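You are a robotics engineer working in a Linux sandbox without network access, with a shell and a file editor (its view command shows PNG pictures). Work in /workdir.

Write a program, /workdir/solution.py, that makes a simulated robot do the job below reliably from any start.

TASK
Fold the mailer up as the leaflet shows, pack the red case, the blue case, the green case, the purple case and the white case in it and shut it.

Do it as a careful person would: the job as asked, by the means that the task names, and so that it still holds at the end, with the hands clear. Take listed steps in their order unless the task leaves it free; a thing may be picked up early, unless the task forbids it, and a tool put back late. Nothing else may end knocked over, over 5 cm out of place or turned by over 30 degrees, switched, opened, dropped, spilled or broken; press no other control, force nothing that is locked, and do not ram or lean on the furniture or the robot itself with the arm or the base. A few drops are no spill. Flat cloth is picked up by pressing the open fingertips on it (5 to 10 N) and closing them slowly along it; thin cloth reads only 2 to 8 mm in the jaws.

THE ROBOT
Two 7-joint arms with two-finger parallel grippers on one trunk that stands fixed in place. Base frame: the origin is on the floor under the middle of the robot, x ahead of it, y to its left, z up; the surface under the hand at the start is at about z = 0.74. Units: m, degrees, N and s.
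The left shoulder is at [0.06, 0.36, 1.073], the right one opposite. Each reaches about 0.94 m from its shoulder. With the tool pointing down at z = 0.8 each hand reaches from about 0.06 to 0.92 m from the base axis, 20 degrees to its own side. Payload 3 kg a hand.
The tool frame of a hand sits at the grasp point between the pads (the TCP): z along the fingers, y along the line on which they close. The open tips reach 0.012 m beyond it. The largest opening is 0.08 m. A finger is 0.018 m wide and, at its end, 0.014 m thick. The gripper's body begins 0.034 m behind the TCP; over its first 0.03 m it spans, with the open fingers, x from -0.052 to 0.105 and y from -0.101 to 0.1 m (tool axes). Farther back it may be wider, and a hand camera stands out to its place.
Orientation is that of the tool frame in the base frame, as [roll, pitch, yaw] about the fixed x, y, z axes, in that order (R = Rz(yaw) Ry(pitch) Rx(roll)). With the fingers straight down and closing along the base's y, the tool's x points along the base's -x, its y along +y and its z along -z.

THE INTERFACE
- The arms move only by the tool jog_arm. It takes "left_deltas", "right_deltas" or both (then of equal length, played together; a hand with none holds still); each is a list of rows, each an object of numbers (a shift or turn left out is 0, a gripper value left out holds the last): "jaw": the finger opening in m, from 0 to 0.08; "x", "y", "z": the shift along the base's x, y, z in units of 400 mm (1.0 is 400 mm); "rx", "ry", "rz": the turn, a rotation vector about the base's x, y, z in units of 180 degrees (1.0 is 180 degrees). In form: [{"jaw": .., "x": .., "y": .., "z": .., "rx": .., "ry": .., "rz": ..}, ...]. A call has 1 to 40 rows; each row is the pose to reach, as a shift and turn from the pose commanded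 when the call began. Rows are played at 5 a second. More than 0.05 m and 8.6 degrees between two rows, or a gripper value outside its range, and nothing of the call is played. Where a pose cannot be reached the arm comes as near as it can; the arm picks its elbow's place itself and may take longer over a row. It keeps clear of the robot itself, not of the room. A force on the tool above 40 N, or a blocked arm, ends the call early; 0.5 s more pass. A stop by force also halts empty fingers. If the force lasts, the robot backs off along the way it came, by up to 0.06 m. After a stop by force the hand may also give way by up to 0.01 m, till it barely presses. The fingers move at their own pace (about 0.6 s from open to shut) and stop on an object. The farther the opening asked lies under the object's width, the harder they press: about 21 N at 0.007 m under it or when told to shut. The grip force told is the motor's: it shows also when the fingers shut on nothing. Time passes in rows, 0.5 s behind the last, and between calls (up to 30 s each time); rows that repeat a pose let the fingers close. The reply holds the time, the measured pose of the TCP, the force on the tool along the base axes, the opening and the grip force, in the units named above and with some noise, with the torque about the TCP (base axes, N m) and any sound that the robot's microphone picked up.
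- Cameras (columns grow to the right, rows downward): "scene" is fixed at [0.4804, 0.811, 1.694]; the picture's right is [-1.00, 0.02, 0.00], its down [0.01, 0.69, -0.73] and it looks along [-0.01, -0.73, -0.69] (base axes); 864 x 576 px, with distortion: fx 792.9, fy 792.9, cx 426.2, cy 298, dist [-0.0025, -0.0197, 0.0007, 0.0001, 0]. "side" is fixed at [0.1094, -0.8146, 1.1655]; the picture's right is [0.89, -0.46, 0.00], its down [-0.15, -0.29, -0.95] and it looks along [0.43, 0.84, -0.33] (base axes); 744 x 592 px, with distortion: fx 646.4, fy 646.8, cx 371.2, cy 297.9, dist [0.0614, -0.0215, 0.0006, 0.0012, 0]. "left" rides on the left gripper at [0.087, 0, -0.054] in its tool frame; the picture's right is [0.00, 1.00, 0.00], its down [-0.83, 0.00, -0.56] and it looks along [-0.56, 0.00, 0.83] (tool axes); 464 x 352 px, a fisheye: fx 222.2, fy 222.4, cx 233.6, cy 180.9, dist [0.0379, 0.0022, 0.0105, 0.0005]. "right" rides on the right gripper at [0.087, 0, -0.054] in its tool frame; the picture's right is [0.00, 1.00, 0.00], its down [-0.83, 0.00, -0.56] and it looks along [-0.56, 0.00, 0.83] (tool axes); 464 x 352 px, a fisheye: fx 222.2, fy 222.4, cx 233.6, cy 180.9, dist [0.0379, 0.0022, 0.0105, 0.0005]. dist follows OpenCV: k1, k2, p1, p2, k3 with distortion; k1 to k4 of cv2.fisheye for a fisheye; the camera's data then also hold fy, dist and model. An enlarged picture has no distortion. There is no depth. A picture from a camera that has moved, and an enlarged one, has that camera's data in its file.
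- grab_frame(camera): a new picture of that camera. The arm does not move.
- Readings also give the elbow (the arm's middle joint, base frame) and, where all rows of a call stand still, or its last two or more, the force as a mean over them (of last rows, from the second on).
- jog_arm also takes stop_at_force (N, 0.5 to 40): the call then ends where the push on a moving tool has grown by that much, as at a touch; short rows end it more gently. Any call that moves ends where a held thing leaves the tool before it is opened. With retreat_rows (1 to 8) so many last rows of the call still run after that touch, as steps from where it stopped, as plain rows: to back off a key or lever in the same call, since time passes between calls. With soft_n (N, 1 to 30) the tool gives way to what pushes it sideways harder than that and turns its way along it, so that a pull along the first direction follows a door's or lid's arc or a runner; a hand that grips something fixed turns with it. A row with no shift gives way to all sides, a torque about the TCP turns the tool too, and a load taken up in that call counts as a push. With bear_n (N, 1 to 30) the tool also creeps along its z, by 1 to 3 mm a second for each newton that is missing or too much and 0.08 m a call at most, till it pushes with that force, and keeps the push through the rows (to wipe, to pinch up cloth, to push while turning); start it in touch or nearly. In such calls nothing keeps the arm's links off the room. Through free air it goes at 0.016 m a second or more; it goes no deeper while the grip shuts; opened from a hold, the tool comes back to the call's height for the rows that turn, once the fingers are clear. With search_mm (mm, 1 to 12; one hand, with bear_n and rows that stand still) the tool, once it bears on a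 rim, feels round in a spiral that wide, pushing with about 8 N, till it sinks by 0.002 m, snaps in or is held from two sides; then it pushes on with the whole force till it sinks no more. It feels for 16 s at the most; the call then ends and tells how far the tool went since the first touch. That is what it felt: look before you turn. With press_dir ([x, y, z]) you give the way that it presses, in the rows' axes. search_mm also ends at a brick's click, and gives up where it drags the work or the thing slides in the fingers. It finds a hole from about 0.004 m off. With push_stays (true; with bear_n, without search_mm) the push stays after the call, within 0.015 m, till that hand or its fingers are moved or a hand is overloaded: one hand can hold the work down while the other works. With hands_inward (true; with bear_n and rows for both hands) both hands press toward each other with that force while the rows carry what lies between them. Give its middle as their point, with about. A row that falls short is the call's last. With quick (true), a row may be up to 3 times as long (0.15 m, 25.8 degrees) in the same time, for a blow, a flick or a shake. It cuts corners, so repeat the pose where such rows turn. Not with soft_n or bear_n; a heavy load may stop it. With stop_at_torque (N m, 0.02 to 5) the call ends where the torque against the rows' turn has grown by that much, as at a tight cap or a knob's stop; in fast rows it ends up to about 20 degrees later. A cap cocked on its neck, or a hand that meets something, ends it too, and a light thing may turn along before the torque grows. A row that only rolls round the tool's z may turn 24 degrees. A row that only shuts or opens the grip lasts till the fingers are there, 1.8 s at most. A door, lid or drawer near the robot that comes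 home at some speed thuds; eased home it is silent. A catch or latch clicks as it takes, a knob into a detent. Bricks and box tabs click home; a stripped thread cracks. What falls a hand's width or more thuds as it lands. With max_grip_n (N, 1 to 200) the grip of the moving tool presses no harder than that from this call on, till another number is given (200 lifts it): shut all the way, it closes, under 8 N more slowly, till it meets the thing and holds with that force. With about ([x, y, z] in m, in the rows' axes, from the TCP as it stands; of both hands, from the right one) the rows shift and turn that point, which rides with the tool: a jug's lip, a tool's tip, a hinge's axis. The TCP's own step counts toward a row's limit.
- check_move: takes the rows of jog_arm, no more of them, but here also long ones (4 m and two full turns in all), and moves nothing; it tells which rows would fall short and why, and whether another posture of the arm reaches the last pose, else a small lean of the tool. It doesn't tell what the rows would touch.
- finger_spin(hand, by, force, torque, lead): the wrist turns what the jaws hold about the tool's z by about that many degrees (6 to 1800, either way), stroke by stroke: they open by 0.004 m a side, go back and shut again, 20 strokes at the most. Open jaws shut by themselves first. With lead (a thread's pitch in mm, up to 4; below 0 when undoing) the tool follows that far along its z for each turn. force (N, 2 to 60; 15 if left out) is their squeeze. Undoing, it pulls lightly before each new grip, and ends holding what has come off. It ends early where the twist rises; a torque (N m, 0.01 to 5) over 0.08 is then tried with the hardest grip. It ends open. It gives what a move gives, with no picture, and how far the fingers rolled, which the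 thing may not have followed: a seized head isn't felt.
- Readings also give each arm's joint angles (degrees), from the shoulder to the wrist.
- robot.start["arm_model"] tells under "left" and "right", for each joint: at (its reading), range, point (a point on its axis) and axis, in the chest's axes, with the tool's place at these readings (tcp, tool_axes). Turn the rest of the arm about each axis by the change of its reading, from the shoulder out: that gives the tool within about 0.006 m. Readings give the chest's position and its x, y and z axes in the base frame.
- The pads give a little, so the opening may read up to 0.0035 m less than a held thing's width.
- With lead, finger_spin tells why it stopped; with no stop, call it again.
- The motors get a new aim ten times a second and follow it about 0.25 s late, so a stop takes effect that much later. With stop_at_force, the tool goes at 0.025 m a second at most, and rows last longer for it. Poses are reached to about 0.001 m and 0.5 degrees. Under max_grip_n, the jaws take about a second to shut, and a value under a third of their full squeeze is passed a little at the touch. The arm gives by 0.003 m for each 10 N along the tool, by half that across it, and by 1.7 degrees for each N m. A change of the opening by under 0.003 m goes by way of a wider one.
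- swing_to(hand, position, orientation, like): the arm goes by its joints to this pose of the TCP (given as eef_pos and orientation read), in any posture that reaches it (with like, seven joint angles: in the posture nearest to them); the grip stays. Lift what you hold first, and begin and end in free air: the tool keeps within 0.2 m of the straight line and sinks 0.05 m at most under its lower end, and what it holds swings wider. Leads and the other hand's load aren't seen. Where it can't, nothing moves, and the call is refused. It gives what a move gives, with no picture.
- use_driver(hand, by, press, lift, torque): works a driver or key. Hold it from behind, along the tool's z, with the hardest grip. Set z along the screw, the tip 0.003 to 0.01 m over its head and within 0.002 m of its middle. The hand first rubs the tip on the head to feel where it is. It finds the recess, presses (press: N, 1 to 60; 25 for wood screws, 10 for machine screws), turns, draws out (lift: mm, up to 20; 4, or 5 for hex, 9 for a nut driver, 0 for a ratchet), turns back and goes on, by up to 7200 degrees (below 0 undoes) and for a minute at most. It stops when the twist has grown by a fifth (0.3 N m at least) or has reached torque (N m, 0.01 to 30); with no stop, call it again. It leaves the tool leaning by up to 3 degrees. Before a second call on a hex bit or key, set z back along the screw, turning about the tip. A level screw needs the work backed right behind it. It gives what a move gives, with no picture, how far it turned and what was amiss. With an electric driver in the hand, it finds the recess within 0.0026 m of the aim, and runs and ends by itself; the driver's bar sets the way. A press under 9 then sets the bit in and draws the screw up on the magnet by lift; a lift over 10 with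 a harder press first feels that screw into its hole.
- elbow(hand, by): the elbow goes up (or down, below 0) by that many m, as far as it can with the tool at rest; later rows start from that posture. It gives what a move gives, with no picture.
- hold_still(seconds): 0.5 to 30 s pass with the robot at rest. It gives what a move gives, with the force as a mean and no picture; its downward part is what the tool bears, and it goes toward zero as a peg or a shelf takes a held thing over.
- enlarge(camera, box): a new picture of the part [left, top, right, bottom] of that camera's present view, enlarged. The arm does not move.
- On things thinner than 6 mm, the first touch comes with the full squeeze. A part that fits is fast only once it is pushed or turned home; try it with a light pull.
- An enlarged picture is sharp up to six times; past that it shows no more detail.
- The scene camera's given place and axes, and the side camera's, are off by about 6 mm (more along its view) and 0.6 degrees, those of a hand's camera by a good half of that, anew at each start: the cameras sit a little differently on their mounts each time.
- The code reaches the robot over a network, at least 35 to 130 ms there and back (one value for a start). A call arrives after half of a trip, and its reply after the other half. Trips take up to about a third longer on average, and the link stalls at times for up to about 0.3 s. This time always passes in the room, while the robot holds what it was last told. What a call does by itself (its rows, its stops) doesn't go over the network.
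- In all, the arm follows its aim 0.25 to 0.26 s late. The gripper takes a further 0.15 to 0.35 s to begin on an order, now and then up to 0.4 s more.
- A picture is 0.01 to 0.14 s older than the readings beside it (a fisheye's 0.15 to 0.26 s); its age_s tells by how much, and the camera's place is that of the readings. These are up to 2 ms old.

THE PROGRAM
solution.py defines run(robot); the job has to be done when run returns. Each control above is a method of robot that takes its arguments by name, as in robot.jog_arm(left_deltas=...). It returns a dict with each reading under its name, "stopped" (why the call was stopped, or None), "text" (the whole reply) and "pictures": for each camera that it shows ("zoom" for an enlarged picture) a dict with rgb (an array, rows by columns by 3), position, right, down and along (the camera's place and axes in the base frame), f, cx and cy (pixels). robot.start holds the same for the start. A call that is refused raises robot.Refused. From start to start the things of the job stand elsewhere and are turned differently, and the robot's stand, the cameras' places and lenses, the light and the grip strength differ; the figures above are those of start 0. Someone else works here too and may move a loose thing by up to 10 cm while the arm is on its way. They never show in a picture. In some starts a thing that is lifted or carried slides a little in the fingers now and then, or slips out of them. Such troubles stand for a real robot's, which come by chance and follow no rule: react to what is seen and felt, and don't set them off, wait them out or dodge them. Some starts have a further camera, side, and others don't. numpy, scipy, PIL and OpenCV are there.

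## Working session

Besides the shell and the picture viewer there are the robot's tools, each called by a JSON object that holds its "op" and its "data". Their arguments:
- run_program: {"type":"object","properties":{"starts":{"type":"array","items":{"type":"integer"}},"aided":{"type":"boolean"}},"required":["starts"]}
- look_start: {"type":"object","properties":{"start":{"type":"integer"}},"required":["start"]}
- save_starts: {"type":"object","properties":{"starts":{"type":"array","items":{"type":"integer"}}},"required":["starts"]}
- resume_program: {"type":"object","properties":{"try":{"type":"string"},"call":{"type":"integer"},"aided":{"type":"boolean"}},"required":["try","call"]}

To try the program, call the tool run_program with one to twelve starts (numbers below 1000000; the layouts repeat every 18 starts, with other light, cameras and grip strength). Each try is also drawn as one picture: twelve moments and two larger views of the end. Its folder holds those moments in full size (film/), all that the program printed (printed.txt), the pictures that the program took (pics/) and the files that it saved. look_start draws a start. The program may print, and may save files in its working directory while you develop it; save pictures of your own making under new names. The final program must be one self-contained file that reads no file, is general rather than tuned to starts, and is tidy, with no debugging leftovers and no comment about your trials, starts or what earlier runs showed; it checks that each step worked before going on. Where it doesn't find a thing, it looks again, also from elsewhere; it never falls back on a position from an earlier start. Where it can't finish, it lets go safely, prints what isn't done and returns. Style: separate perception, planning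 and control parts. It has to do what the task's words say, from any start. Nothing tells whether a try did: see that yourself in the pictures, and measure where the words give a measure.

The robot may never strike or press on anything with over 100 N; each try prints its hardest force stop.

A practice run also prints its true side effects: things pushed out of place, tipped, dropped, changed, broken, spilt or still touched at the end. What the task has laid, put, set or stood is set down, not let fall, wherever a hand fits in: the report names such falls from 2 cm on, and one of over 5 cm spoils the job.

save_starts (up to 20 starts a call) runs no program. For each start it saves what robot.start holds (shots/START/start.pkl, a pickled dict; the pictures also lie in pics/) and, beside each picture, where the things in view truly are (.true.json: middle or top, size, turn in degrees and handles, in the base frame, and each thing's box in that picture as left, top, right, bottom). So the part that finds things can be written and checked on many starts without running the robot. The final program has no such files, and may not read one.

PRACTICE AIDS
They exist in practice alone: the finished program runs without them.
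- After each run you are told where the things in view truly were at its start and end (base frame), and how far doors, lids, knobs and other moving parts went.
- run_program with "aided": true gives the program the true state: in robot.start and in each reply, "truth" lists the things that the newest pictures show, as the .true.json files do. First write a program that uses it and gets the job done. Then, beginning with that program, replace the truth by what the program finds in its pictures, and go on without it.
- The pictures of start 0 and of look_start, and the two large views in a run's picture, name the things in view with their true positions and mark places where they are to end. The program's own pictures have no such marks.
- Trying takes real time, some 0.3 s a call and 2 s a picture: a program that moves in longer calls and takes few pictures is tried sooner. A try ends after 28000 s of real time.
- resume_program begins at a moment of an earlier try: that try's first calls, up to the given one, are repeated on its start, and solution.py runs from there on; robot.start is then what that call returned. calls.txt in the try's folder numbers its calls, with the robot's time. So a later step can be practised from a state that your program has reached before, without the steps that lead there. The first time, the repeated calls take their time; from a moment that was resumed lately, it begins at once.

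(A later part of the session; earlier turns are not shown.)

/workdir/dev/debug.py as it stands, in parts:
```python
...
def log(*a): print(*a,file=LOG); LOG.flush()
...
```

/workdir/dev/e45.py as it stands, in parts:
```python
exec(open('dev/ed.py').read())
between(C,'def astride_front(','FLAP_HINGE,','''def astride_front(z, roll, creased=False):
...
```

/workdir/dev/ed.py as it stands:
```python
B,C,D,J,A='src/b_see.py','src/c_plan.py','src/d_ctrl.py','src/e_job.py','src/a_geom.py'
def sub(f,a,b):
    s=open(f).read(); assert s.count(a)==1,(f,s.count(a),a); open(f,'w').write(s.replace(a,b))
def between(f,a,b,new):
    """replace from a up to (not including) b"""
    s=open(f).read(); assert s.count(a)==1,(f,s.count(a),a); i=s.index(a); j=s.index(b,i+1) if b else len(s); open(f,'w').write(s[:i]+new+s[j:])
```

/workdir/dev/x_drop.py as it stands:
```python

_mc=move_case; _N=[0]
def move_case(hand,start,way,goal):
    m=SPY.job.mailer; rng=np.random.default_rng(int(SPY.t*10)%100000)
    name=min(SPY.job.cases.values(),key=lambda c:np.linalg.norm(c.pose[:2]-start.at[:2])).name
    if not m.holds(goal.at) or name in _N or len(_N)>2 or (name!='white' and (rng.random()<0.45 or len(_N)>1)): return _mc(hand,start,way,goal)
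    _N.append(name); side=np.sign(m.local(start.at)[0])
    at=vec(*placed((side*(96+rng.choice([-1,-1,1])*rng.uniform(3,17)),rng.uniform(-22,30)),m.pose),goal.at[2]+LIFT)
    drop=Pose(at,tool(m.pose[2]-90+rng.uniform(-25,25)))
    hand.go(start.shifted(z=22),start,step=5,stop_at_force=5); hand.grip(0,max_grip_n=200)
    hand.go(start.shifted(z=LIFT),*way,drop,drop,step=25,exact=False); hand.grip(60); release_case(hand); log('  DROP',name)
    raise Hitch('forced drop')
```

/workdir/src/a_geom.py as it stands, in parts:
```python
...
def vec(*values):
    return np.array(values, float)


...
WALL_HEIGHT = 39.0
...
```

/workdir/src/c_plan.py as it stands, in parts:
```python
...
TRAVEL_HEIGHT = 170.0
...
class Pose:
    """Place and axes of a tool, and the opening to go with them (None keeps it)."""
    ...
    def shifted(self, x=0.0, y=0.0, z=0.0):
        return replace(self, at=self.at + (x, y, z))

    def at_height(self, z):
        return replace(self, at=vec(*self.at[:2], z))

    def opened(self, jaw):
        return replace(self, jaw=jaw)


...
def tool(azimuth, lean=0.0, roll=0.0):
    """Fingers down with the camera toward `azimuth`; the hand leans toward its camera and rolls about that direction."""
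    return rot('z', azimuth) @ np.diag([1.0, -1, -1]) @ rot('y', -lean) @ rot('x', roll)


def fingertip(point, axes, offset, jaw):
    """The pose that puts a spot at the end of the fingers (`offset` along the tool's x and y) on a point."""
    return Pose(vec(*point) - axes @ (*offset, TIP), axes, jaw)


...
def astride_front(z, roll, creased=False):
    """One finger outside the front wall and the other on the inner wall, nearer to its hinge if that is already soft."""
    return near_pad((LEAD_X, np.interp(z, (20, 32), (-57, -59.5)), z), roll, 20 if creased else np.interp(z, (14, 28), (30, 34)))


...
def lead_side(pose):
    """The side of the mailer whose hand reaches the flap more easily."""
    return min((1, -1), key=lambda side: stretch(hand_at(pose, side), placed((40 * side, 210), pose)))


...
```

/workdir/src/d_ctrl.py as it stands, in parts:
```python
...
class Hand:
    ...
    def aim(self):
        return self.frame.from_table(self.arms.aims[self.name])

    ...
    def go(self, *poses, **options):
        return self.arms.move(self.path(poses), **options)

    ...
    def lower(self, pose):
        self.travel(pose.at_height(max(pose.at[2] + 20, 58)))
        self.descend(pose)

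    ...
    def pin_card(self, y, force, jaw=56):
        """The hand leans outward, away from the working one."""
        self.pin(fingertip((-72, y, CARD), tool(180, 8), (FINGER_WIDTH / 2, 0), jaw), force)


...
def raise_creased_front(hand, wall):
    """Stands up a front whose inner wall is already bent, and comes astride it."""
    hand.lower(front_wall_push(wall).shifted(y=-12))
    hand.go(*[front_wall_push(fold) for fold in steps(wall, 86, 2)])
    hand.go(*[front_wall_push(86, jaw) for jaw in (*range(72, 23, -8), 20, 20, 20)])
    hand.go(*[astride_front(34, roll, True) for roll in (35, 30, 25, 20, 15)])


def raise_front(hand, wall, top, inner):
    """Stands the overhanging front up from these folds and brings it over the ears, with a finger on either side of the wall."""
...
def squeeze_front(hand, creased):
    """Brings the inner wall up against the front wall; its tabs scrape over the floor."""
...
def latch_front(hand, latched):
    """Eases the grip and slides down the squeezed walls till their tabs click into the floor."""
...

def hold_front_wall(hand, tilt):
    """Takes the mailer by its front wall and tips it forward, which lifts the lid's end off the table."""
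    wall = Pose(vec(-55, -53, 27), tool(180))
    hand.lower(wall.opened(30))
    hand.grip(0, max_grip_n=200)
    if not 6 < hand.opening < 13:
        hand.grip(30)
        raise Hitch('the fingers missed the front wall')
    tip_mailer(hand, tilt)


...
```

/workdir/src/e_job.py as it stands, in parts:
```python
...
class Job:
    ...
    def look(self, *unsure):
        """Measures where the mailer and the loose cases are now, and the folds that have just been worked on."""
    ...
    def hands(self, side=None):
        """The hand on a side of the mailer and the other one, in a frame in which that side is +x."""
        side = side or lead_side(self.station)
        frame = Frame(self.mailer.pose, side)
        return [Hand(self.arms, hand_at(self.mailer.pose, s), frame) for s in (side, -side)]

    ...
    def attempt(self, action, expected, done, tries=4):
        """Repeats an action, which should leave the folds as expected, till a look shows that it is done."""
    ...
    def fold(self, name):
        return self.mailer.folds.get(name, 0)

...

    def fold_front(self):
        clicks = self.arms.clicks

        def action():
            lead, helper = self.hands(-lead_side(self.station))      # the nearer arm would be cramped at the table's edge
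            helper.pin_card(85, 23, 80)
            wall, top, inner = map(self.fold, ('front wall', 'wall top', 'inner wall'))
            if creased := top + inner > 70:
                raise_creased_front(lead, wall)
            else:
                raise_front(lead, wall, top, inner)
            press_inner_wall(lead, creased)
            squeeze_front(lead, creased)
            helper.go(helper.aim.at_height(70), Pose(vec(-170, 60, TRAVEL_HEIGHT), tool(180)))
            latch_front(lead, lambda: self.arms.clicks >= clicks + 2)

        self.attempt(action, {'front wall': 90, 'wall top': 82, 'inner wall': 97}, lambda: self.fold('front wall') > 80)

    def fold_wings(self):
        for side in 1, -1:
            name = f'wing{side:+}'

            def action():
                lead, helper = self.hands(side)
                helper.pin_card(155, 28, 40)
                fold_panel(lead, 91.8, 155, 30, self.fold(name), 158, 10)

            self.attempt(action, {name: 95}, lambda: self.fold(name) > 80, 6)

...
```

```bash
cd /workdir; grep -h "TRUE clicks" runs/0[7-9]*/log.txt | grep "fw=89" | awk '{print $2,$3,$5,$6}' | sort | uniq -c | sort -k2,3 -k4,4 | tr '\n' ';'; echo; grep -h "heard" runs/097_start6[47]/log.txt runs/093_start6[68]/log.txt | cut -c1-220 | head
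```

```text
      1 clicks 0 wt=76 iw=102;      1 clicks 0 wt=80 iw=98;      1 clicks 0 wt=80 iw=99;      1 clicks 0 wt=83 iw=96;      3 clicks 2 wt=79 iw=99;      4 clicks 2 wt=79 iw=100;      9 clicks 2 wt=80 iw=98;     21 clicks 2 wt=80 iw=99;     12 clicks 2 wt=81 iw=98;      4 clicks 2 wt=83 iw=96;      1 clicks 2 wt=87 iw=92;      1 clicks 2 wt=88 iw=91;      1 clicks 2 wt=92 iw=87;
204 473s latch_front<fold_front |l 62,-53.0,15.8 F2,-2,14 j9.4/12 | wt=80 iw=100 heard: click, click
195 469s latch_front<fold_front |l 62,-51.5,16.7 F3,-3,12 j9.2/12 | wt=81 iw=99 heard: click, click
167 411s latch_front<fold_front |r 61,-53.0,16.0 F2,-2,12 j9.3/10 | wt=81 heard: click, click
162 390s latch_front<fold_front |l 61,-52.9,15.7 F1,-0,11 j9.4/11 | wt=80 iw=100 heard: click, click
```

```bash
cd /workdir && cat > dev/e46.py <<'EOF'
exec(open('dev/ed.py').read())
sub(D,'def hold_front_wall(hand, tilt):','''def press_tabs(hand):
    """Presses on the top of the standing front wall, over each of its tabs."""
    for x in 53, -53:
        top = fingertip((x, -53, WALL_HEIGHT), tool(0), (0, 0), 0)
        hand.lower(top.shifted(z=7))
        hand.go(top.shifted(z=-6), step=0.8, stop_at_force=12)
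        hand.go(top.shifted(z=20))


def hold_front_wall(hand, tilt):''')
between(J,'    def fold_front(self):','    def fold_wings(self):','''    def fold_front(self):
        side = -lead_side(self.station)         # the nearer arm would be cramped at the table's edge
        folds, clicks = {'front wall': 90, 'wall top': 82, 'inner wall': 97}, self.arms.clicks

        def latched():
            return self.arms.clicks >= clicks + 2

        def action():
            lead, helper = self.hands(side)
            helper.pin_card(85, 23, 80)
            wall, top, inner = map(self.fold, folds)
            if creased := top + inner > 70:
                raise_creased_front(lead, wall)
            else:
                raise_front(lead, wall, top, inner)
            press_inner_wall(lead, creased)
            squeeze_front(lead, creased)
            helper.go(helper.aim.at_height(70), Pose(vec(-170, 60, TRAVEL_HEIGHT), tool(180)))
            latch_front(lead, latched)

        self.attempt(action, folds, lambda: self.fold('front wall') > 80, 5)
        if not latched():
            with suppress(Hitch):
                press_tabs(self.hands(side)[0])
            self.look(*folds)

''')
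EOF
python3 dev/e46.py
cat > dev/x_jam.py <<'EOF'

_piw=press_inner_wall; _J=[]
def press_inner_wall(hand,creased):
    if _J: return _piw(hand,creased)
    _J.append(1)
    for z in 32,28,24,20: hand.go(*[astride_front(z,np.interp(z,(28,33),(0,8)))]*3,step=2,max_grip_n=200)
    hand.go(*[astride_front(z,0).opened(48) for z in (20,20,20,14,10,8,5)]); hand.go(*[astride_front(5,0)]*3); log('  JAM')
EOF
./mk dev 9 dev/x_jam.py dev/x_drop.py
```

```text
(no output)
```

{"op": "run_program", "data": {"starts": [66,68,70,64], "aided": true}}

```text
start 66: the program ran to its end; ended at 1248 s after 540 calls; force stops 0; side effects: none; picture: runs/098_start66/film.png
truly, at the start (base frame, m): mailer middle [0.58, 0.129, 0.741], turned -82.0 degrees; red case middle [0.713, 0.365, 0.753], turned -81.0 degrees; mailer inside top [0.582, 0.129, 0.743], turned -82.0 degrees; blue case middle [0.8, 0.303, 0.753], turned 93.0 degrees; green case middle [0.502, 0.311, 0.753], turned -180.0 degrees; purple case middle [0.652, -0.108, 0.753], turned -115.0 degrees; white case middle [0.755, -0.066, 0.753], turned 52.0 degrees; claw ring pattern middle [0.611, 0.537, 0.766], turned -99.0 degrees; wooden cloth tray middle [0.614, -0.27, 0.76], turned -90.0 degrees; claw ring pattern middle [0.611, 0.579, 0.766], turned -87.0 degrees; mailer left side middle [0.564, 0.243, 0.741], turned to 0.0 degrees (shut 90.0, open 0.0); claw ring pattern middle [0.611, 0.621, 0.766], turned -95.0 degrees; mailer left front ear middle [0.489, 0.232, 0.741], turned to 0.0 degrees (shut 90.0, open 0.0); mailer left back ear middle [0.638, 0.253, 0.741], turned to 0.0 degrees (shut 90.0, open 0.0); drilled block middle [0.634, 0.6, 0.747], turned -90.0 degrees; mailer right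 side middle [0.597, 0.015, 0.741], turned to 0.0 degrees (shut 90.0, open 0.0)
truly, at the end (base frame, m): mailer middle [0.494, 0.104, 0.741], turned -93.0 degrees; red case middle [0.521, 0.149, 0.756], turned -92.0 degrees; mailer inside top [0.496, 0.104, 0.743], turned -93.0 degrees; blue case middle [0.474, 0.151, 0.756], turned 87.0 degrees; green case middle [0.472, 0.058, 0.756], turned -93.0 degrees; purple case middle [0.52, 0.056, 0.756], turned 87.0 degrees; white case middle [0.499, 0.105, 0.756], turned 175.0 degrees; mailer left lid wing middle [0.503, 0.195, 0.765], turned to 93.2 degrees (shut 90.0, open 0.0); mailer left side middle [0.498, 0.2, 0.76], turned to 90.2 degrees (shut 90.0, open 0.0); mailer left front ear middle [0.444, 0.18, 0.76], turned to 89.5 degrees (shut 90.0, open 0.0); mailer left back ear middle [0.551, 0.176, 0.76], turned to 89.2 degrees (shut 90.0, open 0.0); wooden cloth tray middle [0.614, -0.27, 0.76], turned -90.0 degrees; mailer lid middle [0.502, 0.103, 0.778], turned to 94.2 degrees (shut 90.0, open 0.0); mailer wall top middle [0.441, 0.106, 0.779], turned to 79.5 degrees (shut 90.0, open 0.0); mailer lid flap middle [0.449, 0.106, 0.764], turned to 84.8 degrees (shut 90.0, open 0.0); mailer inner wall middle [0.444, 0.106, 0.762], turned to 99.2 degrees (shut 90.0, open 0.0)
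truly, parts that move: mailer left side turns from 90 (shut) to 0 (open) degrees: 0 at the start, 0 to 157.1 on the way, 90.2 at the end; mailer left front ear turns from 90 (shut) to 0 (open) degrees: 0 at the start, -68.2 to 143.9 on the way, 89.5 at the end; mailer left back ear turns from 90 (shut) to 0 (open) degrees: 0 at the start, -68.2 to 162.5 on the way, 89.2 at the end; mailer right side turns from 90 (shut) to 0 (open) degrees: 0 at the start, 0 to 156.4 on the way, 90.6 at the end; mailer back wall turns from 90 (shut) to 0 (open) degrees: -0 at the start, -5.9 to 90.9 on the way, 86 at the end; mailer front wall turns from 90 (shut) to 0 (open) degrees: -0 at the start, -0 to 91.3 on the way, 89.3 at the end; mailer wall top turns from 90 (shut) to 0 (open) degrees: -0 at the start, -0.4 to 98.9 on the way, 79.5 at the end; mailer inner wall turns from 90 (shut) to 0 (open) degrees: 0 at the start, -0.1 to 110.7 on the way, 99.2 at the end
Looking again: the finger slipped over the edge of the card
Looking again: forced drop
Looking again: forced drop
Looking again: something was in the way of the fingers

start 68: the program ran to its end; ended at 1117 s after 489 calls; force stops 0; side effects: none; picture: runs/098_start68/film.png
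truly, at the start (base frame, m): mailer middle [0.522, -0.089, 0.741], turned -92.0 degrees; red case middle [0.618, 0.11, 0.753], turned -34.0 degrees; mailer inside top [0.523, -0.089, 0.743], turned -92.0 degrees; blue case middle [0.728, 0.083, 0.753], turned -55.0 degrees; green case middle [0.456, 0.107, 0.753], turned -135.0 degrees; purple case middle [0.665, -0.279, 0.753], turned 9.0 degrees; white case middle [0.505, -0.34, 0.753], turned 123.0 degrees; mailer left side middle [0.526, 0.026, 0.741], turned to 0.0 degrees (shut 90.0, open 0.0); mailer left front ear middle [0.45, 0.028, 0.741], turned to 0.0 degrees (shut 90.0, open 0.0); mailer left back ear middle [0.6, 0.023, 0.741], turned to 0.0 degrees (shut 90.0, open 0.0); mailer left lid wing middle [0.673, 0.011, 0.741], turned to 0.0 degrees (shut 90.0, open 0.0); mailer right side middle [0.518, -0.204, 0.741], turned to 0.0 degrees (shut 90.0, open 0.0); mailer right front ear middle [0.442, -0.201, 0.741], turned to 0.0 degrees (shut 90.0, open 0.0); wooden cloth tray middle [0.564, -0.47, 0.76], turned -90.0 degrees; mailer right back ear middle [0.592, -0.206, 0.741], turned to 0.0 degrees (shut 90.0, open 0.0); mailer front wall middle [0.446, -0.086, 0.741], turned to -0.0 degrees (shut 90.0, open 0.0)
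truly, at the end (base frame, m): mailer middle [0.44, -0.098, 0.741], turned -92.0 degrees; red case middle [0.466, -0.052, 0.756], turned -92.0 degrees; mailer inside top [0.442, -0.099, 0.743], turned -92.0 degrees; blue case middle [0.422, -0.051, 0.756], turned -91.0 degrees; green case middle [0.421, -0.143, 0.756], turned -92.0 degrees; purple case middle [0.467, -0.145, 0.756], turned -2.0 degrees; white case middle [0.445, -0.098, 0.756], turned -2.0 degrees; claw ring pattern middle [0.561, 0.337, 0.766], turned -99.0 degrees; claw ring pattern middle [0.561, 0.379, 0.766], turned -87.0 degrees; claw ring pattern middle [0.561, 0.421, 0.766], turned -95.0 degrees; mailer right lid wing middle [0.442, -0.189, 0.765], turned to 94.9 degrees (shut 90.0, open 0.0); mailer right side middle [0.436, -0.195, 0.76], turned to 90.0 degrees (shut 90.0, open 0.0); mailer right back ear middle [0.491, -0.176, 0.76], turned to 89.2 degrees (shut 90.0, open 0.0); drilled block middle [0.584, 0.4, 0.747], turned -90.0 degrees; claw ring pattern middle [0.561, 0.463, 0.766], turned -83.0 degrees; casting flask middle [0.734, 0.33, 0.816], turned 90.0 degrees
truly, parts that move: mailer left side turns from 90 (shut) to 0 (open) degrees: 0 at the start, 0 to 156.9 on the way, 90 at the end; mailer left front ear turns from 90 (shut) to 0 (open) degrees: 0 at the start, -67.6 to 146.7 on the way, 89.5 at the end; mailer left back ear turns from 90 (shut) to 0 (open) degrees: 0 at the start, -67.6 to 158.7 on the way, 89.2 at the end; mailer left lid wing turns from 90 (shut) to 0 (open) degrees: 0 at the start, 0 to 159.6 on the way, 94.1 at the end; mailer right side turns from 90 (shut) to 0 (open) degrees: 0 at the start, 0 to 156.5 on the way, 90 at the end; mailer right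 front ear turns from 90 (shut) to 0 (open) degrees: 0 at the start, -66.3 to 150.8 on the way, 89.5 at the end; mailer right back ear turns from 90 (shut) to 0 (open) degrees: 0 at the start, -66.2 to 151.8 on the way, 89.2 at the end; mailer front wall turns from 90 (shut) to 0 (open) degrees: -0 at the start, -0 to 91.5 on the way, 89.3 at the end
Looking again: the inner wall did not come up against the front wall
Looking again: forced drop
Looking again: forced drop

start 70: the program ran to its end; ended at 1531 s after 684 calls; force stops 0; side effects: none; picture: runs/098_start70/film.png
truly, at the start (base frame, m): mailer middle [0.587, 0.114, 0.741], turned -110.0 degrees; red case middle [0.63, 0.307, 0.753], turned -150.0 degrees; mailer inside top [0.588, 0.113, 0.743], turned -110.0 degrees; blue case middle [0.557, 0.307, 0.753], turned -52.0 degrees; green case middle [0.817, 0.286, 0.753], turned -79.0 degrees; purple case middle [0.726, -0.135, 0.753], turned 71.0 degrees; white case middle [0.83, -0.117, 0.753], turned 29.0 degrees; mailer right side middle [0.548, 0.005, 0.741], turned to 0.0 degrees (shut 90.0, open 0.0); mailer right back ear middle [0.618, -0.019, 0.741], turned to 0.0 degrees (shut 90.0, open 0.0); wooden cloth tray middle [0.664, -0.27, 0.76], turned -90.0 degrees; mailer right front ear middle [0.477, 0.031, 0.741], turned to 0.0 degrees (shut 90.0, open 0.0); mailer right lid wing middle [0.69, -0.035, 0.741], turned to 0.0 degrees (shut 90.0, open 0.0); mailer left front ear middle [0.554, 0.247, 0.741], turned to 0.0 degrees (shut 90.0, open 0.0); mailer inner wall middle [0.475, 0.154, 0.741], turned to -0.0 degrees (shut 90.0, open 0.0); mailer wall top middle [0.495, 0.146, 0.741], turned to -0.0 degrees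 (shut 90.0, open 0.0); mailer back wall middle [0.658, 0.088, 0.741], turned to -0.0 degrees (shut 90.0, open 0.0)
truly, at the end (base frame, m): mailer middle [0.534, 0.219, 0.741], turned -87.0 degrees; red case middle [0.519, 0.169, 0.756], turned -87.0 degrees; mailer inside top [0.535, 0.219, 0.743], turned -87.0 degrees; blue case middle [0.514, 0.262, 0.756], turned -86.0 degrees; green case middle [0.562, 0.264, 0.756], turned -87.0 degrees; purple case middle [0.566, 0.172, 0.756], turned 4.0 degrees; white case middle [0.54, 0.218, 0.756], turned 93.0 degrees; mailer wall top middle [0.48, 0.217, 0.779], turned to 78.4 degrees (shut 90.0, open 0.0); mailer lid middle [0.541, 0.22, 0.777], turned to 95.2 degrees (shut 90.0, open 0.0); mailer left lid wing middle [0.535, 0.311, 0.764], turned to 92.9 degrees (shut 90.0, open 0.0); mailer left front ear middle [0.477, 0.29, 0.76], turned to 89.5 degrees (shut 90.0, open 0.0); mailer left side middle [0.529, 0.315, 0.76], turned to 90.8 degrees (shut 90.0, open 0.0); mailer lid flap middle [0.489, 0.217, 0.762], turned to 83.9 degrees (shut 90.0, open 0.0); mailer inner wall middle [0.484, 0.217, 0.762], turned to 100.3 degrees (shut 90.0, open 0.0); mailer front wall middle [0.477, 0.217, 0.76], turned to 89.3 degrees (shut 90.0, open 0.0); mailer left back ear middle [0.583, 0.297, 0.759], turned to 89.2 degrees (shut 90.0, open 0.0)
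truly, parts that move: mailer right side turns from 90 (shut) to 0 (open) degrees: 0 at the start, 0 to 157.1 on the way, 91.3 at the end; mailer right back ear turns from 90 (shut) to 0 (open) degrees: 0 at the start, -68.2 to 154.5 on the way, 89.3 at the end; mailer right front ear turns from 90 (shut) to 0 (open) degrees: 0 at the start, -68.2 to 150.3 on the way, 89.5 at the end; mailer right lid wing turns from 90 (shut) to 0 (open) degrees: 0 at the start, 0 to 159.1 on the way, 94.4 at the end; mailer left front ear turns from 90 (shut) to 0 (open) degrees: 0 at the start, -62.5 to 150.8 on the way, 89.5 at the end; mailer inner wall turns from 90 (shut) to 0 (open) degrees: -0 at the start, -0 to 119.4 on the way, 100.3 at the end; mailer wall top turns from 90 (shut) to 0 (open) degrees: -0 at the start, -0 to 99.1 on the way, 78.4 at the end; mailer back wall turns from 90 (shut) to 0 (open) degrees: -0 at the start, -4.1 to 90.7 on the way, 86.1 at the end
Looking again: the inner wall did not come up against the front wall
Looking again: forced drop
Looking again: forced drop
Looking again: the fingers did not close on the case alone
Looking again: stopped in row 4 (right hand): the held thing left the tool; the commanded pose is now the measured one
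Looking again: something was in the way of the case

start 64: the program ran to its end; ended at 1359 s after 597 calls; force stops 0; side effects: none; picture: runs/098_start64/film.png
truly, at the start (base frame, m): mailer middle [0.6, -0.054, 0.741], turned -79.0 degrees; red case middle [0.487, 0.157, 0.753], turned 23.0 degrees; mailer inside top [0.601, -0.053, 0.743], turned -79.0 degrees; blue case middle [0.717, 0.18, 0.753], turned 103.0 degrees; green case middle [0.788, 0.208, 0.753], turned -72.0 degrees; purple case middle [0.496, -0.229, 0.753], turned -119.0 degrees; white case middle [0.822, -0.175, 0.753], turned -138.0 degrees; mailer right front ear middle [0.548, -0.181, 0.741], turned to 0.0 degrees (shut 90.0, open 0.0); mailer right side middle [0.622, -0.167, 0.741], turned to 0.0 degrees (shut 90.0, open 0.0); mailer inner wall middle [0.483, -0.077, 0.741], turned to -0.0 degrees (shut 90.0, open 0.0); mailer wall top middle [0.504, -0.073, 0.741], turned to -0.0 degrees (shut 90.0, open 0.0); mailer front wall middle [0.526, -0.068, 0.741], turned to -0.0 degrees (shut 90.0, open 0.0); wooden cloth tray middle [0.614, -0.37, 0.76], turned -90.0 degrees; mailer right back ear middle [0.695, -0.152, 0.741], turned to 0.0 degrees (shut 90.0, open 0.0); claw ring pattern middle [0.611, 0.437, 0.766], turned -99.0 degrees; mailer back wall middle [0.674, -0.039, 0.741], turned to -0.0 degrees (shut 90.0, open 0.0)
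truly, at the end (base frame, m): mailer middle [0.52, -0.018, 0.741], turned -90.0 degrees; red case middle [0.499, 0.025, 0.756], turned -2.0 degrees; mailer inside top [0.522, -0.018, 0.743], turned -90.0 degrees; blue case middle [0.553, 0.027, 0.756], turned 89.0 degrees; green case middle [0.493, -0.064, 0.756], turned 174.0 degrees; purple case middle [0.551, -0.064, 0.756], turned -91.0 degrees; white case middle [0.527, -0.02, 0.756], turned 175.0 degrees; mailer right lid wing middle [0.574, -0.11, 0.82], turned to 90.8 degrees (shut 90.0, open 0.0); mailer left lid wing middle [0.574, 0.074, 0.82], turned to 90.0 degrees (shut 90.0, open 0.0); mailer lid flap middle [0.562, -0.018, 0.877], turned to 51.0 degrees (shut 90.0, open 0.0); mailer left side middle [0.52, 0.078, 0.76], turned to 90.7 degrees (shut 90.0, open 0.0); mailer right side middle [0.52, -0.114, 0.76], turned to 91.4 degrees (shut 90.0, open 0.0); mailer lid middle [0.587, -0.018, 0.821], turned to 51.7 degrees (shut 90.0, open 0.0); mailer right back ear middle [0.574, -0.093, 0.759], turned to 88.6 degrees (shut 90.0, open 0.0); mailer left back ear middle [0.574, 0.057, 0.76], turned to 88.5 degrees (shut 90.0, open 0.0); mailer left front ear middle [0.467, 0.056, 0.76], turned to 89.5 degrees (shut 90.0, open 0.0)
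truly, parts that move: mailer right front ear turns from 90 (shut) to 0 (open) degrees: 0 at the start, -66.3 to 151.2 on the way, 89.5 at the end; mailer right side turns from 90 (shut) to 0 (open) degrees: 0 at the start, 0 to 156.5 on the way, 91.4 at the end; mailer inner wall turns from 90 (shut) to 0 (open) degrees: -0 at the start, -0 to 110.3 on the way, 92.5 at the end; mailer wall top turns from 90 (shut) to 0 (open) degrees: -0 at the start, -0 to 99 on the way, 86.4 at the end; mailer front wall turns from 90 (shut) to 0 (open) degrees: -0 at the start, -0 to 91.6 on the way, 89.2 at the end; mailer right back ear turns from 90 (shut) to 0 (open) degrees: 0 at the start, -66.2 to 153.5 on the way, 88.6 at the end; mailer back wall turns from 90 (shut) to 0 (open) degrees: -0 at the start, -3.2 to 90.8 on the way, 51.9 at the end; mailer left side turns from 90 (shut) to 0 (open) degrees: 0 at the start, 0 to 156.9 on the way, 90.7 at the end
Looking again: the finger slipped over the edge of the card
Looking again: forced drop
Looking again: forced drop
Looking again: the fingers did not close on the case alone
Looking again: the flap would not go in
Looking again: the flap would not go in
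Looking again: the flap would not go in
Looking again: the flap would not go in
FAILED it did not work in 6 tries
```

```bash
cd /workdir; for d in runs/098*; do echo == $d; grep -E 'press_tabs|heard|DROP|BLOCK|PRINT|TRUE|drag_case|passed its|OOR|END|FAILED' $d/log.txt | grep -v "CASES" | sed -E 's/\|[lr] y[-0-9.]+ F[0-9]+ //' | cut -c1-150 | awk '/OOR/{if(++c>1)next} !/OOR/{c=0} {print}' | head -45; done
```

```text
== runs/098_start64
153 366s latch_front<fold_front |l 62,-51.8,15.2 F4,-4,17 j9.6/9 | wt=80 iw=100 heard: click, click
  PRINT Looking again: the finger slipped over the edge of the card
  DROP green
  BLOCK green [484.  62.  90.] h38 tilt -57 m0.42 true tilt 52 z39 err [ 0. -1. -1.] at [-79. -12.]
  PRINT Looking again: forced drop
  BLOCK green [427. 156.   3.] h13 tilt 0 m0.64 true tilt 0 z13 err [-1. -1.  0.] at [-172.  -70.]
  DROP white
  BLOCK white [519. -90.  67.] h47 tilt 8 m0.51 true tilt 14 z47 err [-1.  0.  0.] at [73. 27.]
  PRINT Looking again: forced drop
  BLOCK white [517. -90.  75.] h48 tilt 3 m0.49 true tilt 13 z48 err [-1.  2. -0.] at [75. 25.]
  PRINT Looking again: the fingers did not close on the case alone
383 878s drag_case<free_case |r 517,-89.7,76.5 F0,0,1 j0.1/22 w[-2 -2 29] t13 |  touch
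384 880s drag_case<free_case |r 509,-94.3,76.7 F1,0,4 j0.1/21 w[-1  1 26] t3 | 
385 881s drag_case<free_case |r 507,-94.7,105.1 F0,-0,-0 j0.1/21 w[-1  6 58] t13 | 
  BLOCK white [509. -89.  78.] h47 tilt 6 m0.55 true tilt 13 z47 err [-1.  0.  0.] at [72. 17.]
397 907s drag_case<free_case |r 508,-88.2,76.0 F-0,-1,1 j0.1/21 w[-2  0 29] t13 |  touch
398 909s drag_case<free_case |r 501,-96.1,75.7 F-0,0,0 j0.1/21 w[-9  6 36] t28 |  M495.0,-18.0,-91 t0
399 911s drag_case<free_case |r 500,-95.3,105.8 F1,-0,-1 j0.1/21 w[-10   6  66] t28 | 
  BLOCK white [511. -93.  84.] h35 tilt -17 m0.44 true tilt 28 z40 err [-0. -1. -5.] at [74. 18.]
411 936s drag_case<free_case |r 511,-92.1,70.5 F1,1,-0 j0.0/21 w[ 1 -1 31] t22 |  touch
412 938s drag_case<free_case |r 501,-94.6,68.3 F-0,1,2 j0.0/21 w[-2 -6 28] t19 | 
413 939s drag_case<free_case |r 501,-95.1,97.4 F0,1,0 j0.0/21 w[-3 -6 57] t20 | 
  BLOCK white [506. -96.  84.] h36 tilt -16 m0.46 true tilt 20 z40 err [-1. -3. -4.] at [75. 15.]
426 967s drag_case<free_case |r 506,-95.5,68.6 F1,0,1 j0.0/21 w[-3 -1 29] t20 |  touch
427 969s drag_case<free_case |r 497,-93.4,68.1 F0,0,3 j0.0/21 w[-1 -1 28] t14 |  M493.0,-17.0,-92 t0
428 970s drag_case<free_case |r 496,-93.5,96.5 F-1,-0,0 j0.0/20 w[-2 -2 56] t17 | 
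  BLOCK white [498. -94.  87.] h39 tilt -13 m0.51 true tilt 17 z40 err [ 0. -2. -1.] at [75.  9.]
  BLOCK white [ 457. -186.    5.] h13 tilt 0 m0.52 true tilt 0 z13 err [-1. -0.  0.] at [170. -28.]
  PRINT Looking again: the flap would not go in
  PRINT Looking again: the flap would not go in
  PRINT Looking again: the flap would not go in
  PRINT Looking again: the flap would not go in
#### FAILED it did not work in 6 tries
  PRINT FAILED it did not work in 6 tries
  TRUE clicks 2 fw=89 wt=86 iw=92 bw=52 l=52 f=51 s+=91 fe+=90 be+=89 w+=91 s-=91 fe-=90 be-=88 w-=90 | r[-43. -21.  16.]t0 b[-45.  33.  16.]t0 g[ 46.
== runs/098_start66
151 376s latch_front<fold_front |r 61,-53.7,15.5 F3,-2,12 j9.4/11 | wt=80 iw=101 heard: click, click
  PRINT Looking again: the finger slipped over the edge of the card
  DROP purple
  BLOCK purple [502. -28.  64.] h19 tilt -90 m0.62 true tilt 90 z18 err [-1.  0.  0.] at [132.  15.]
  PRINT Looking again: forced drop
  BLOCK purple [496. -69.   5.] h19 tilt -90 m0.64 true tilt 90 z18 err [-0. -1.  0.] at [172.  10.]
  DROP white
  BLOCK white [540. -60.  13.] h13 tilt 0 m0.43 true tilt 180 z13 err [-1.  0.  0.] at [162.  54.]
  PRINT Looking again: forced drop
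  BLOCK purple [498. -75. 171.] h19 tilt -90 m0.64 true tilt 90 z18 err [ 0. -0.  0.] at [179.  12.]
  PRINT Looking again: something was in the way of the fingers
  BLOCK purple [ 494. -106.   -4.] h19 tilt -90 m0.65 true tilt 90 z18 err [-0.  0.  0.] at [210.   9.]
  BLOCK purple [ 497. -107.   88.] h13 tilt 0 m0.67 true tilt 180 z13 err [0. 0. 0.] at [211.  12.]
  BLOCK purple [ 480. -105.  174.] h18 tilt -90 m0.67 true tilt 90 z18 err [-1.  1.  0.] at [211.  -4.]
  BLOCK purple [ 500. -106.   -3.] h13 tilt 0 m0.65 true tilt 0 z13 err [-1.  0.  0.] at [210.  16.]
  BLOCK white [527. -58.   0.] h13 tilt 0 m0.51 true tilt 180 z13 err [-1. -1.  0.] at [159.  41.]
  BLOCK white [507. -57.  -0.] h19 tilt 89 m0.47 true tilt 90 z18 err [-1.  0.  1.] at [160.  21.]
  BLOCK white [531. -58.  89.] h13 tilt 0 m0.54 true tilt 0 z13 err [-0.  1.  0.] at [161.  44.]
#### END 540 1248 s
  TRUE clicks 2 fw=89 wt=80 iw=99 bw=86 l=94 f=85 s+=91 fe+=90 be+=89 w+=95 s-=90 fe-=90 be-=89 w-=93 | r[-46.  25.  16.]t0 b[-46. -22.  16.]t0 g[ 47.
== runs/098_start68
  PRINT Looking again: the inner wall did not come up against the front wall
185 436s latch_front<fold_front |l 61,-52.3,15.0 F2,0,11 j9.4/8 | wt=80 iw=100 heard: click, click
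  DROP purple
  BLOCK purple [ 441. -252.   65.] h13 tilt 0 m0.60 true tilt 0 z13 err [-1.  0.  0.] at [152.   9.]
  PRINT Looking again: forced drop
  DROP white
  BLOCK white [ 502. -225.   86.] h18 tilt -90 m0.46 true tilt 90 z18 err [-1.  1.  0.] at [124.  69.]
  PRINT Looking again: forced drop
  BLOCK white [ 460. -267.   -3.] h19 tilt -90 m0.48 true tilt 90 z18 err [-1. -0.  0.] at [167.  28.]
  BLOCK white [484.  59. 177.] h19 tilt -90 m0.41 true tilt 90 z18 err [-1.  0.  0.] at [-160.   41.]
  BLOCK white [490.  59.  89.] h13 tilt 0 m0.41 true tilt 180 z13 err [-1. -0.  0.] at [-160.   47.]
  BLOCK white [463.  60.  -0.] h19 tilt -90 m0.44 true tilt 90 z18 err [-2.  0.  0.] at [-160.   21.]
  BLOCK white [487.  59.  -1.] h13 tilt 0 m0.38 true tilt 0 z13 err [-2. -0.  0.] at [-160.   45.]
#### END 489 1117 s
  TRUE clicks 2 fw=89 wt=79 iw=99 bw=86 l=94 f=85 s+=90 fe+=90 be+=89 w+=95 s-=90 fe-=90 be-=89 w-=94 | r[-47.  24.  16.]t0 b[-46. -20.  16.]t0 g[ 46.
== runs/098_start70
  PRINT Looking again: the inner wall did not come up against the front wall
240 557s press_tabs<fold_front |r 53,-52.4,53.3 F-0,1,2 j0.0/20 | wt=81 iw=98 heard: click, click touch
241 558s press_tabs<fold_front |r 53,-53.1,69.9 F-0,-1,-1 j0.0/20 | 
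244 566s press_tabs<fold_front |r -53,-52.4,53.4 F-1,-1,1 j0.0/20 |  touch
245 567s press_tabs<fold_front |r -52,-53.6,70.3 F-1,0,-0 j0.0/20 | 
  DROP red
  BLOCK red [572. 158.  79.] h20 tilt 90 m0.64 true tilt 90 z21 err [ 1.  0. -1.] at [-56.  29.]
  PRINT Looking again: forced drop
  BLOCK red [577. 272.  87.] h19 tilt -90 m0.65 true tilt 90 z18 err [ 0. -1.  0.] at [-170.   43.]
  DROP white
  BLOCK white [542.  46.  98.] h21 tilt 90 m0.43 true tilt 90 z21 err [ 1.  1. -0.] at [55. -9.]
  PRINT Looking again: forced drop
  BLOCK white [542. -68. 184.] h18 tilt -90 m0.56 true tilt 90 z18 err [-0.  1.  0.] at [169. -16.]
  BLOCK red [575. 262. 185.] h19 tilt -90 m0.66 true tilt 90 z18 err [0. 0. 0.] at [-159.   40.]
  BLOCK red [514. 302.   4.] h19 tilt -90 m0.62 true tilt 90 z18 err [0. 0. 0.] at [-203.  -18.]
  PRINT Looking again: the fingers did not close on the case alone
  BLOCK red [575. 263. 185.] h18 tilt -90 m0.66 true tilt 90 z18 err [-0. -0.  0.] at [-160.   40.]
  BLOCK red [579. 263.   2.] h13 tilt 0 m0.67 true tilt 180 z13 err [ 0. -0.  0.] at [-160.   44.]
  BLOCK red [556. 261. 185.] h19 tilt -90 m0.66 true tilt 90 z18 err [-0. -1.  0.] at [-161.   21.]
  BLOCK red [578. 263.   1.] h13 tilt 0 m0.66 true tilt 0 z13 err [ 0. -0.  0.] at [-160.   43.]
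  BLOCK white [541. -68.   3.] h19 tilt -90 m0.55 true tilt 90 z18 err [-1. -0.  0.] at [168. -16.]
  PRINT Looking again: stopped in row 4 (right hand): the held thing left the tool; the commanded pose is now the measured one
  BLOCK white [597. -56. 184.] h18 tilt -90 m0.53 true tilt 90 z18 err [0. 0. 0.] at [160.  40.]
  BLOCK white [601. -55.  -1.] h13 tilt 0 m0.57 true tilt 0 z13 err [ 0. -0.  0.] at [159.  44.]
  BLOCK white [602. -54.  -0.] h13 tilt 0 m0.55 true tilt 0 z13 err [-1. -1.  0.] at [157.  46.]
  PRINT Looking again: something was in the way of the case
#### END 684 1531 s
  TRUE clicks 2 fw=89 wt=78 iw=100 bw=86 l=95 f=84 s+=91 fe+=90 be+=89 w+=94 s-=91 fe-=90 be-=89 w-=93 | r[ 49. -18.  16.]t0 b[-44. -18.  16.]t0 g[-43
```

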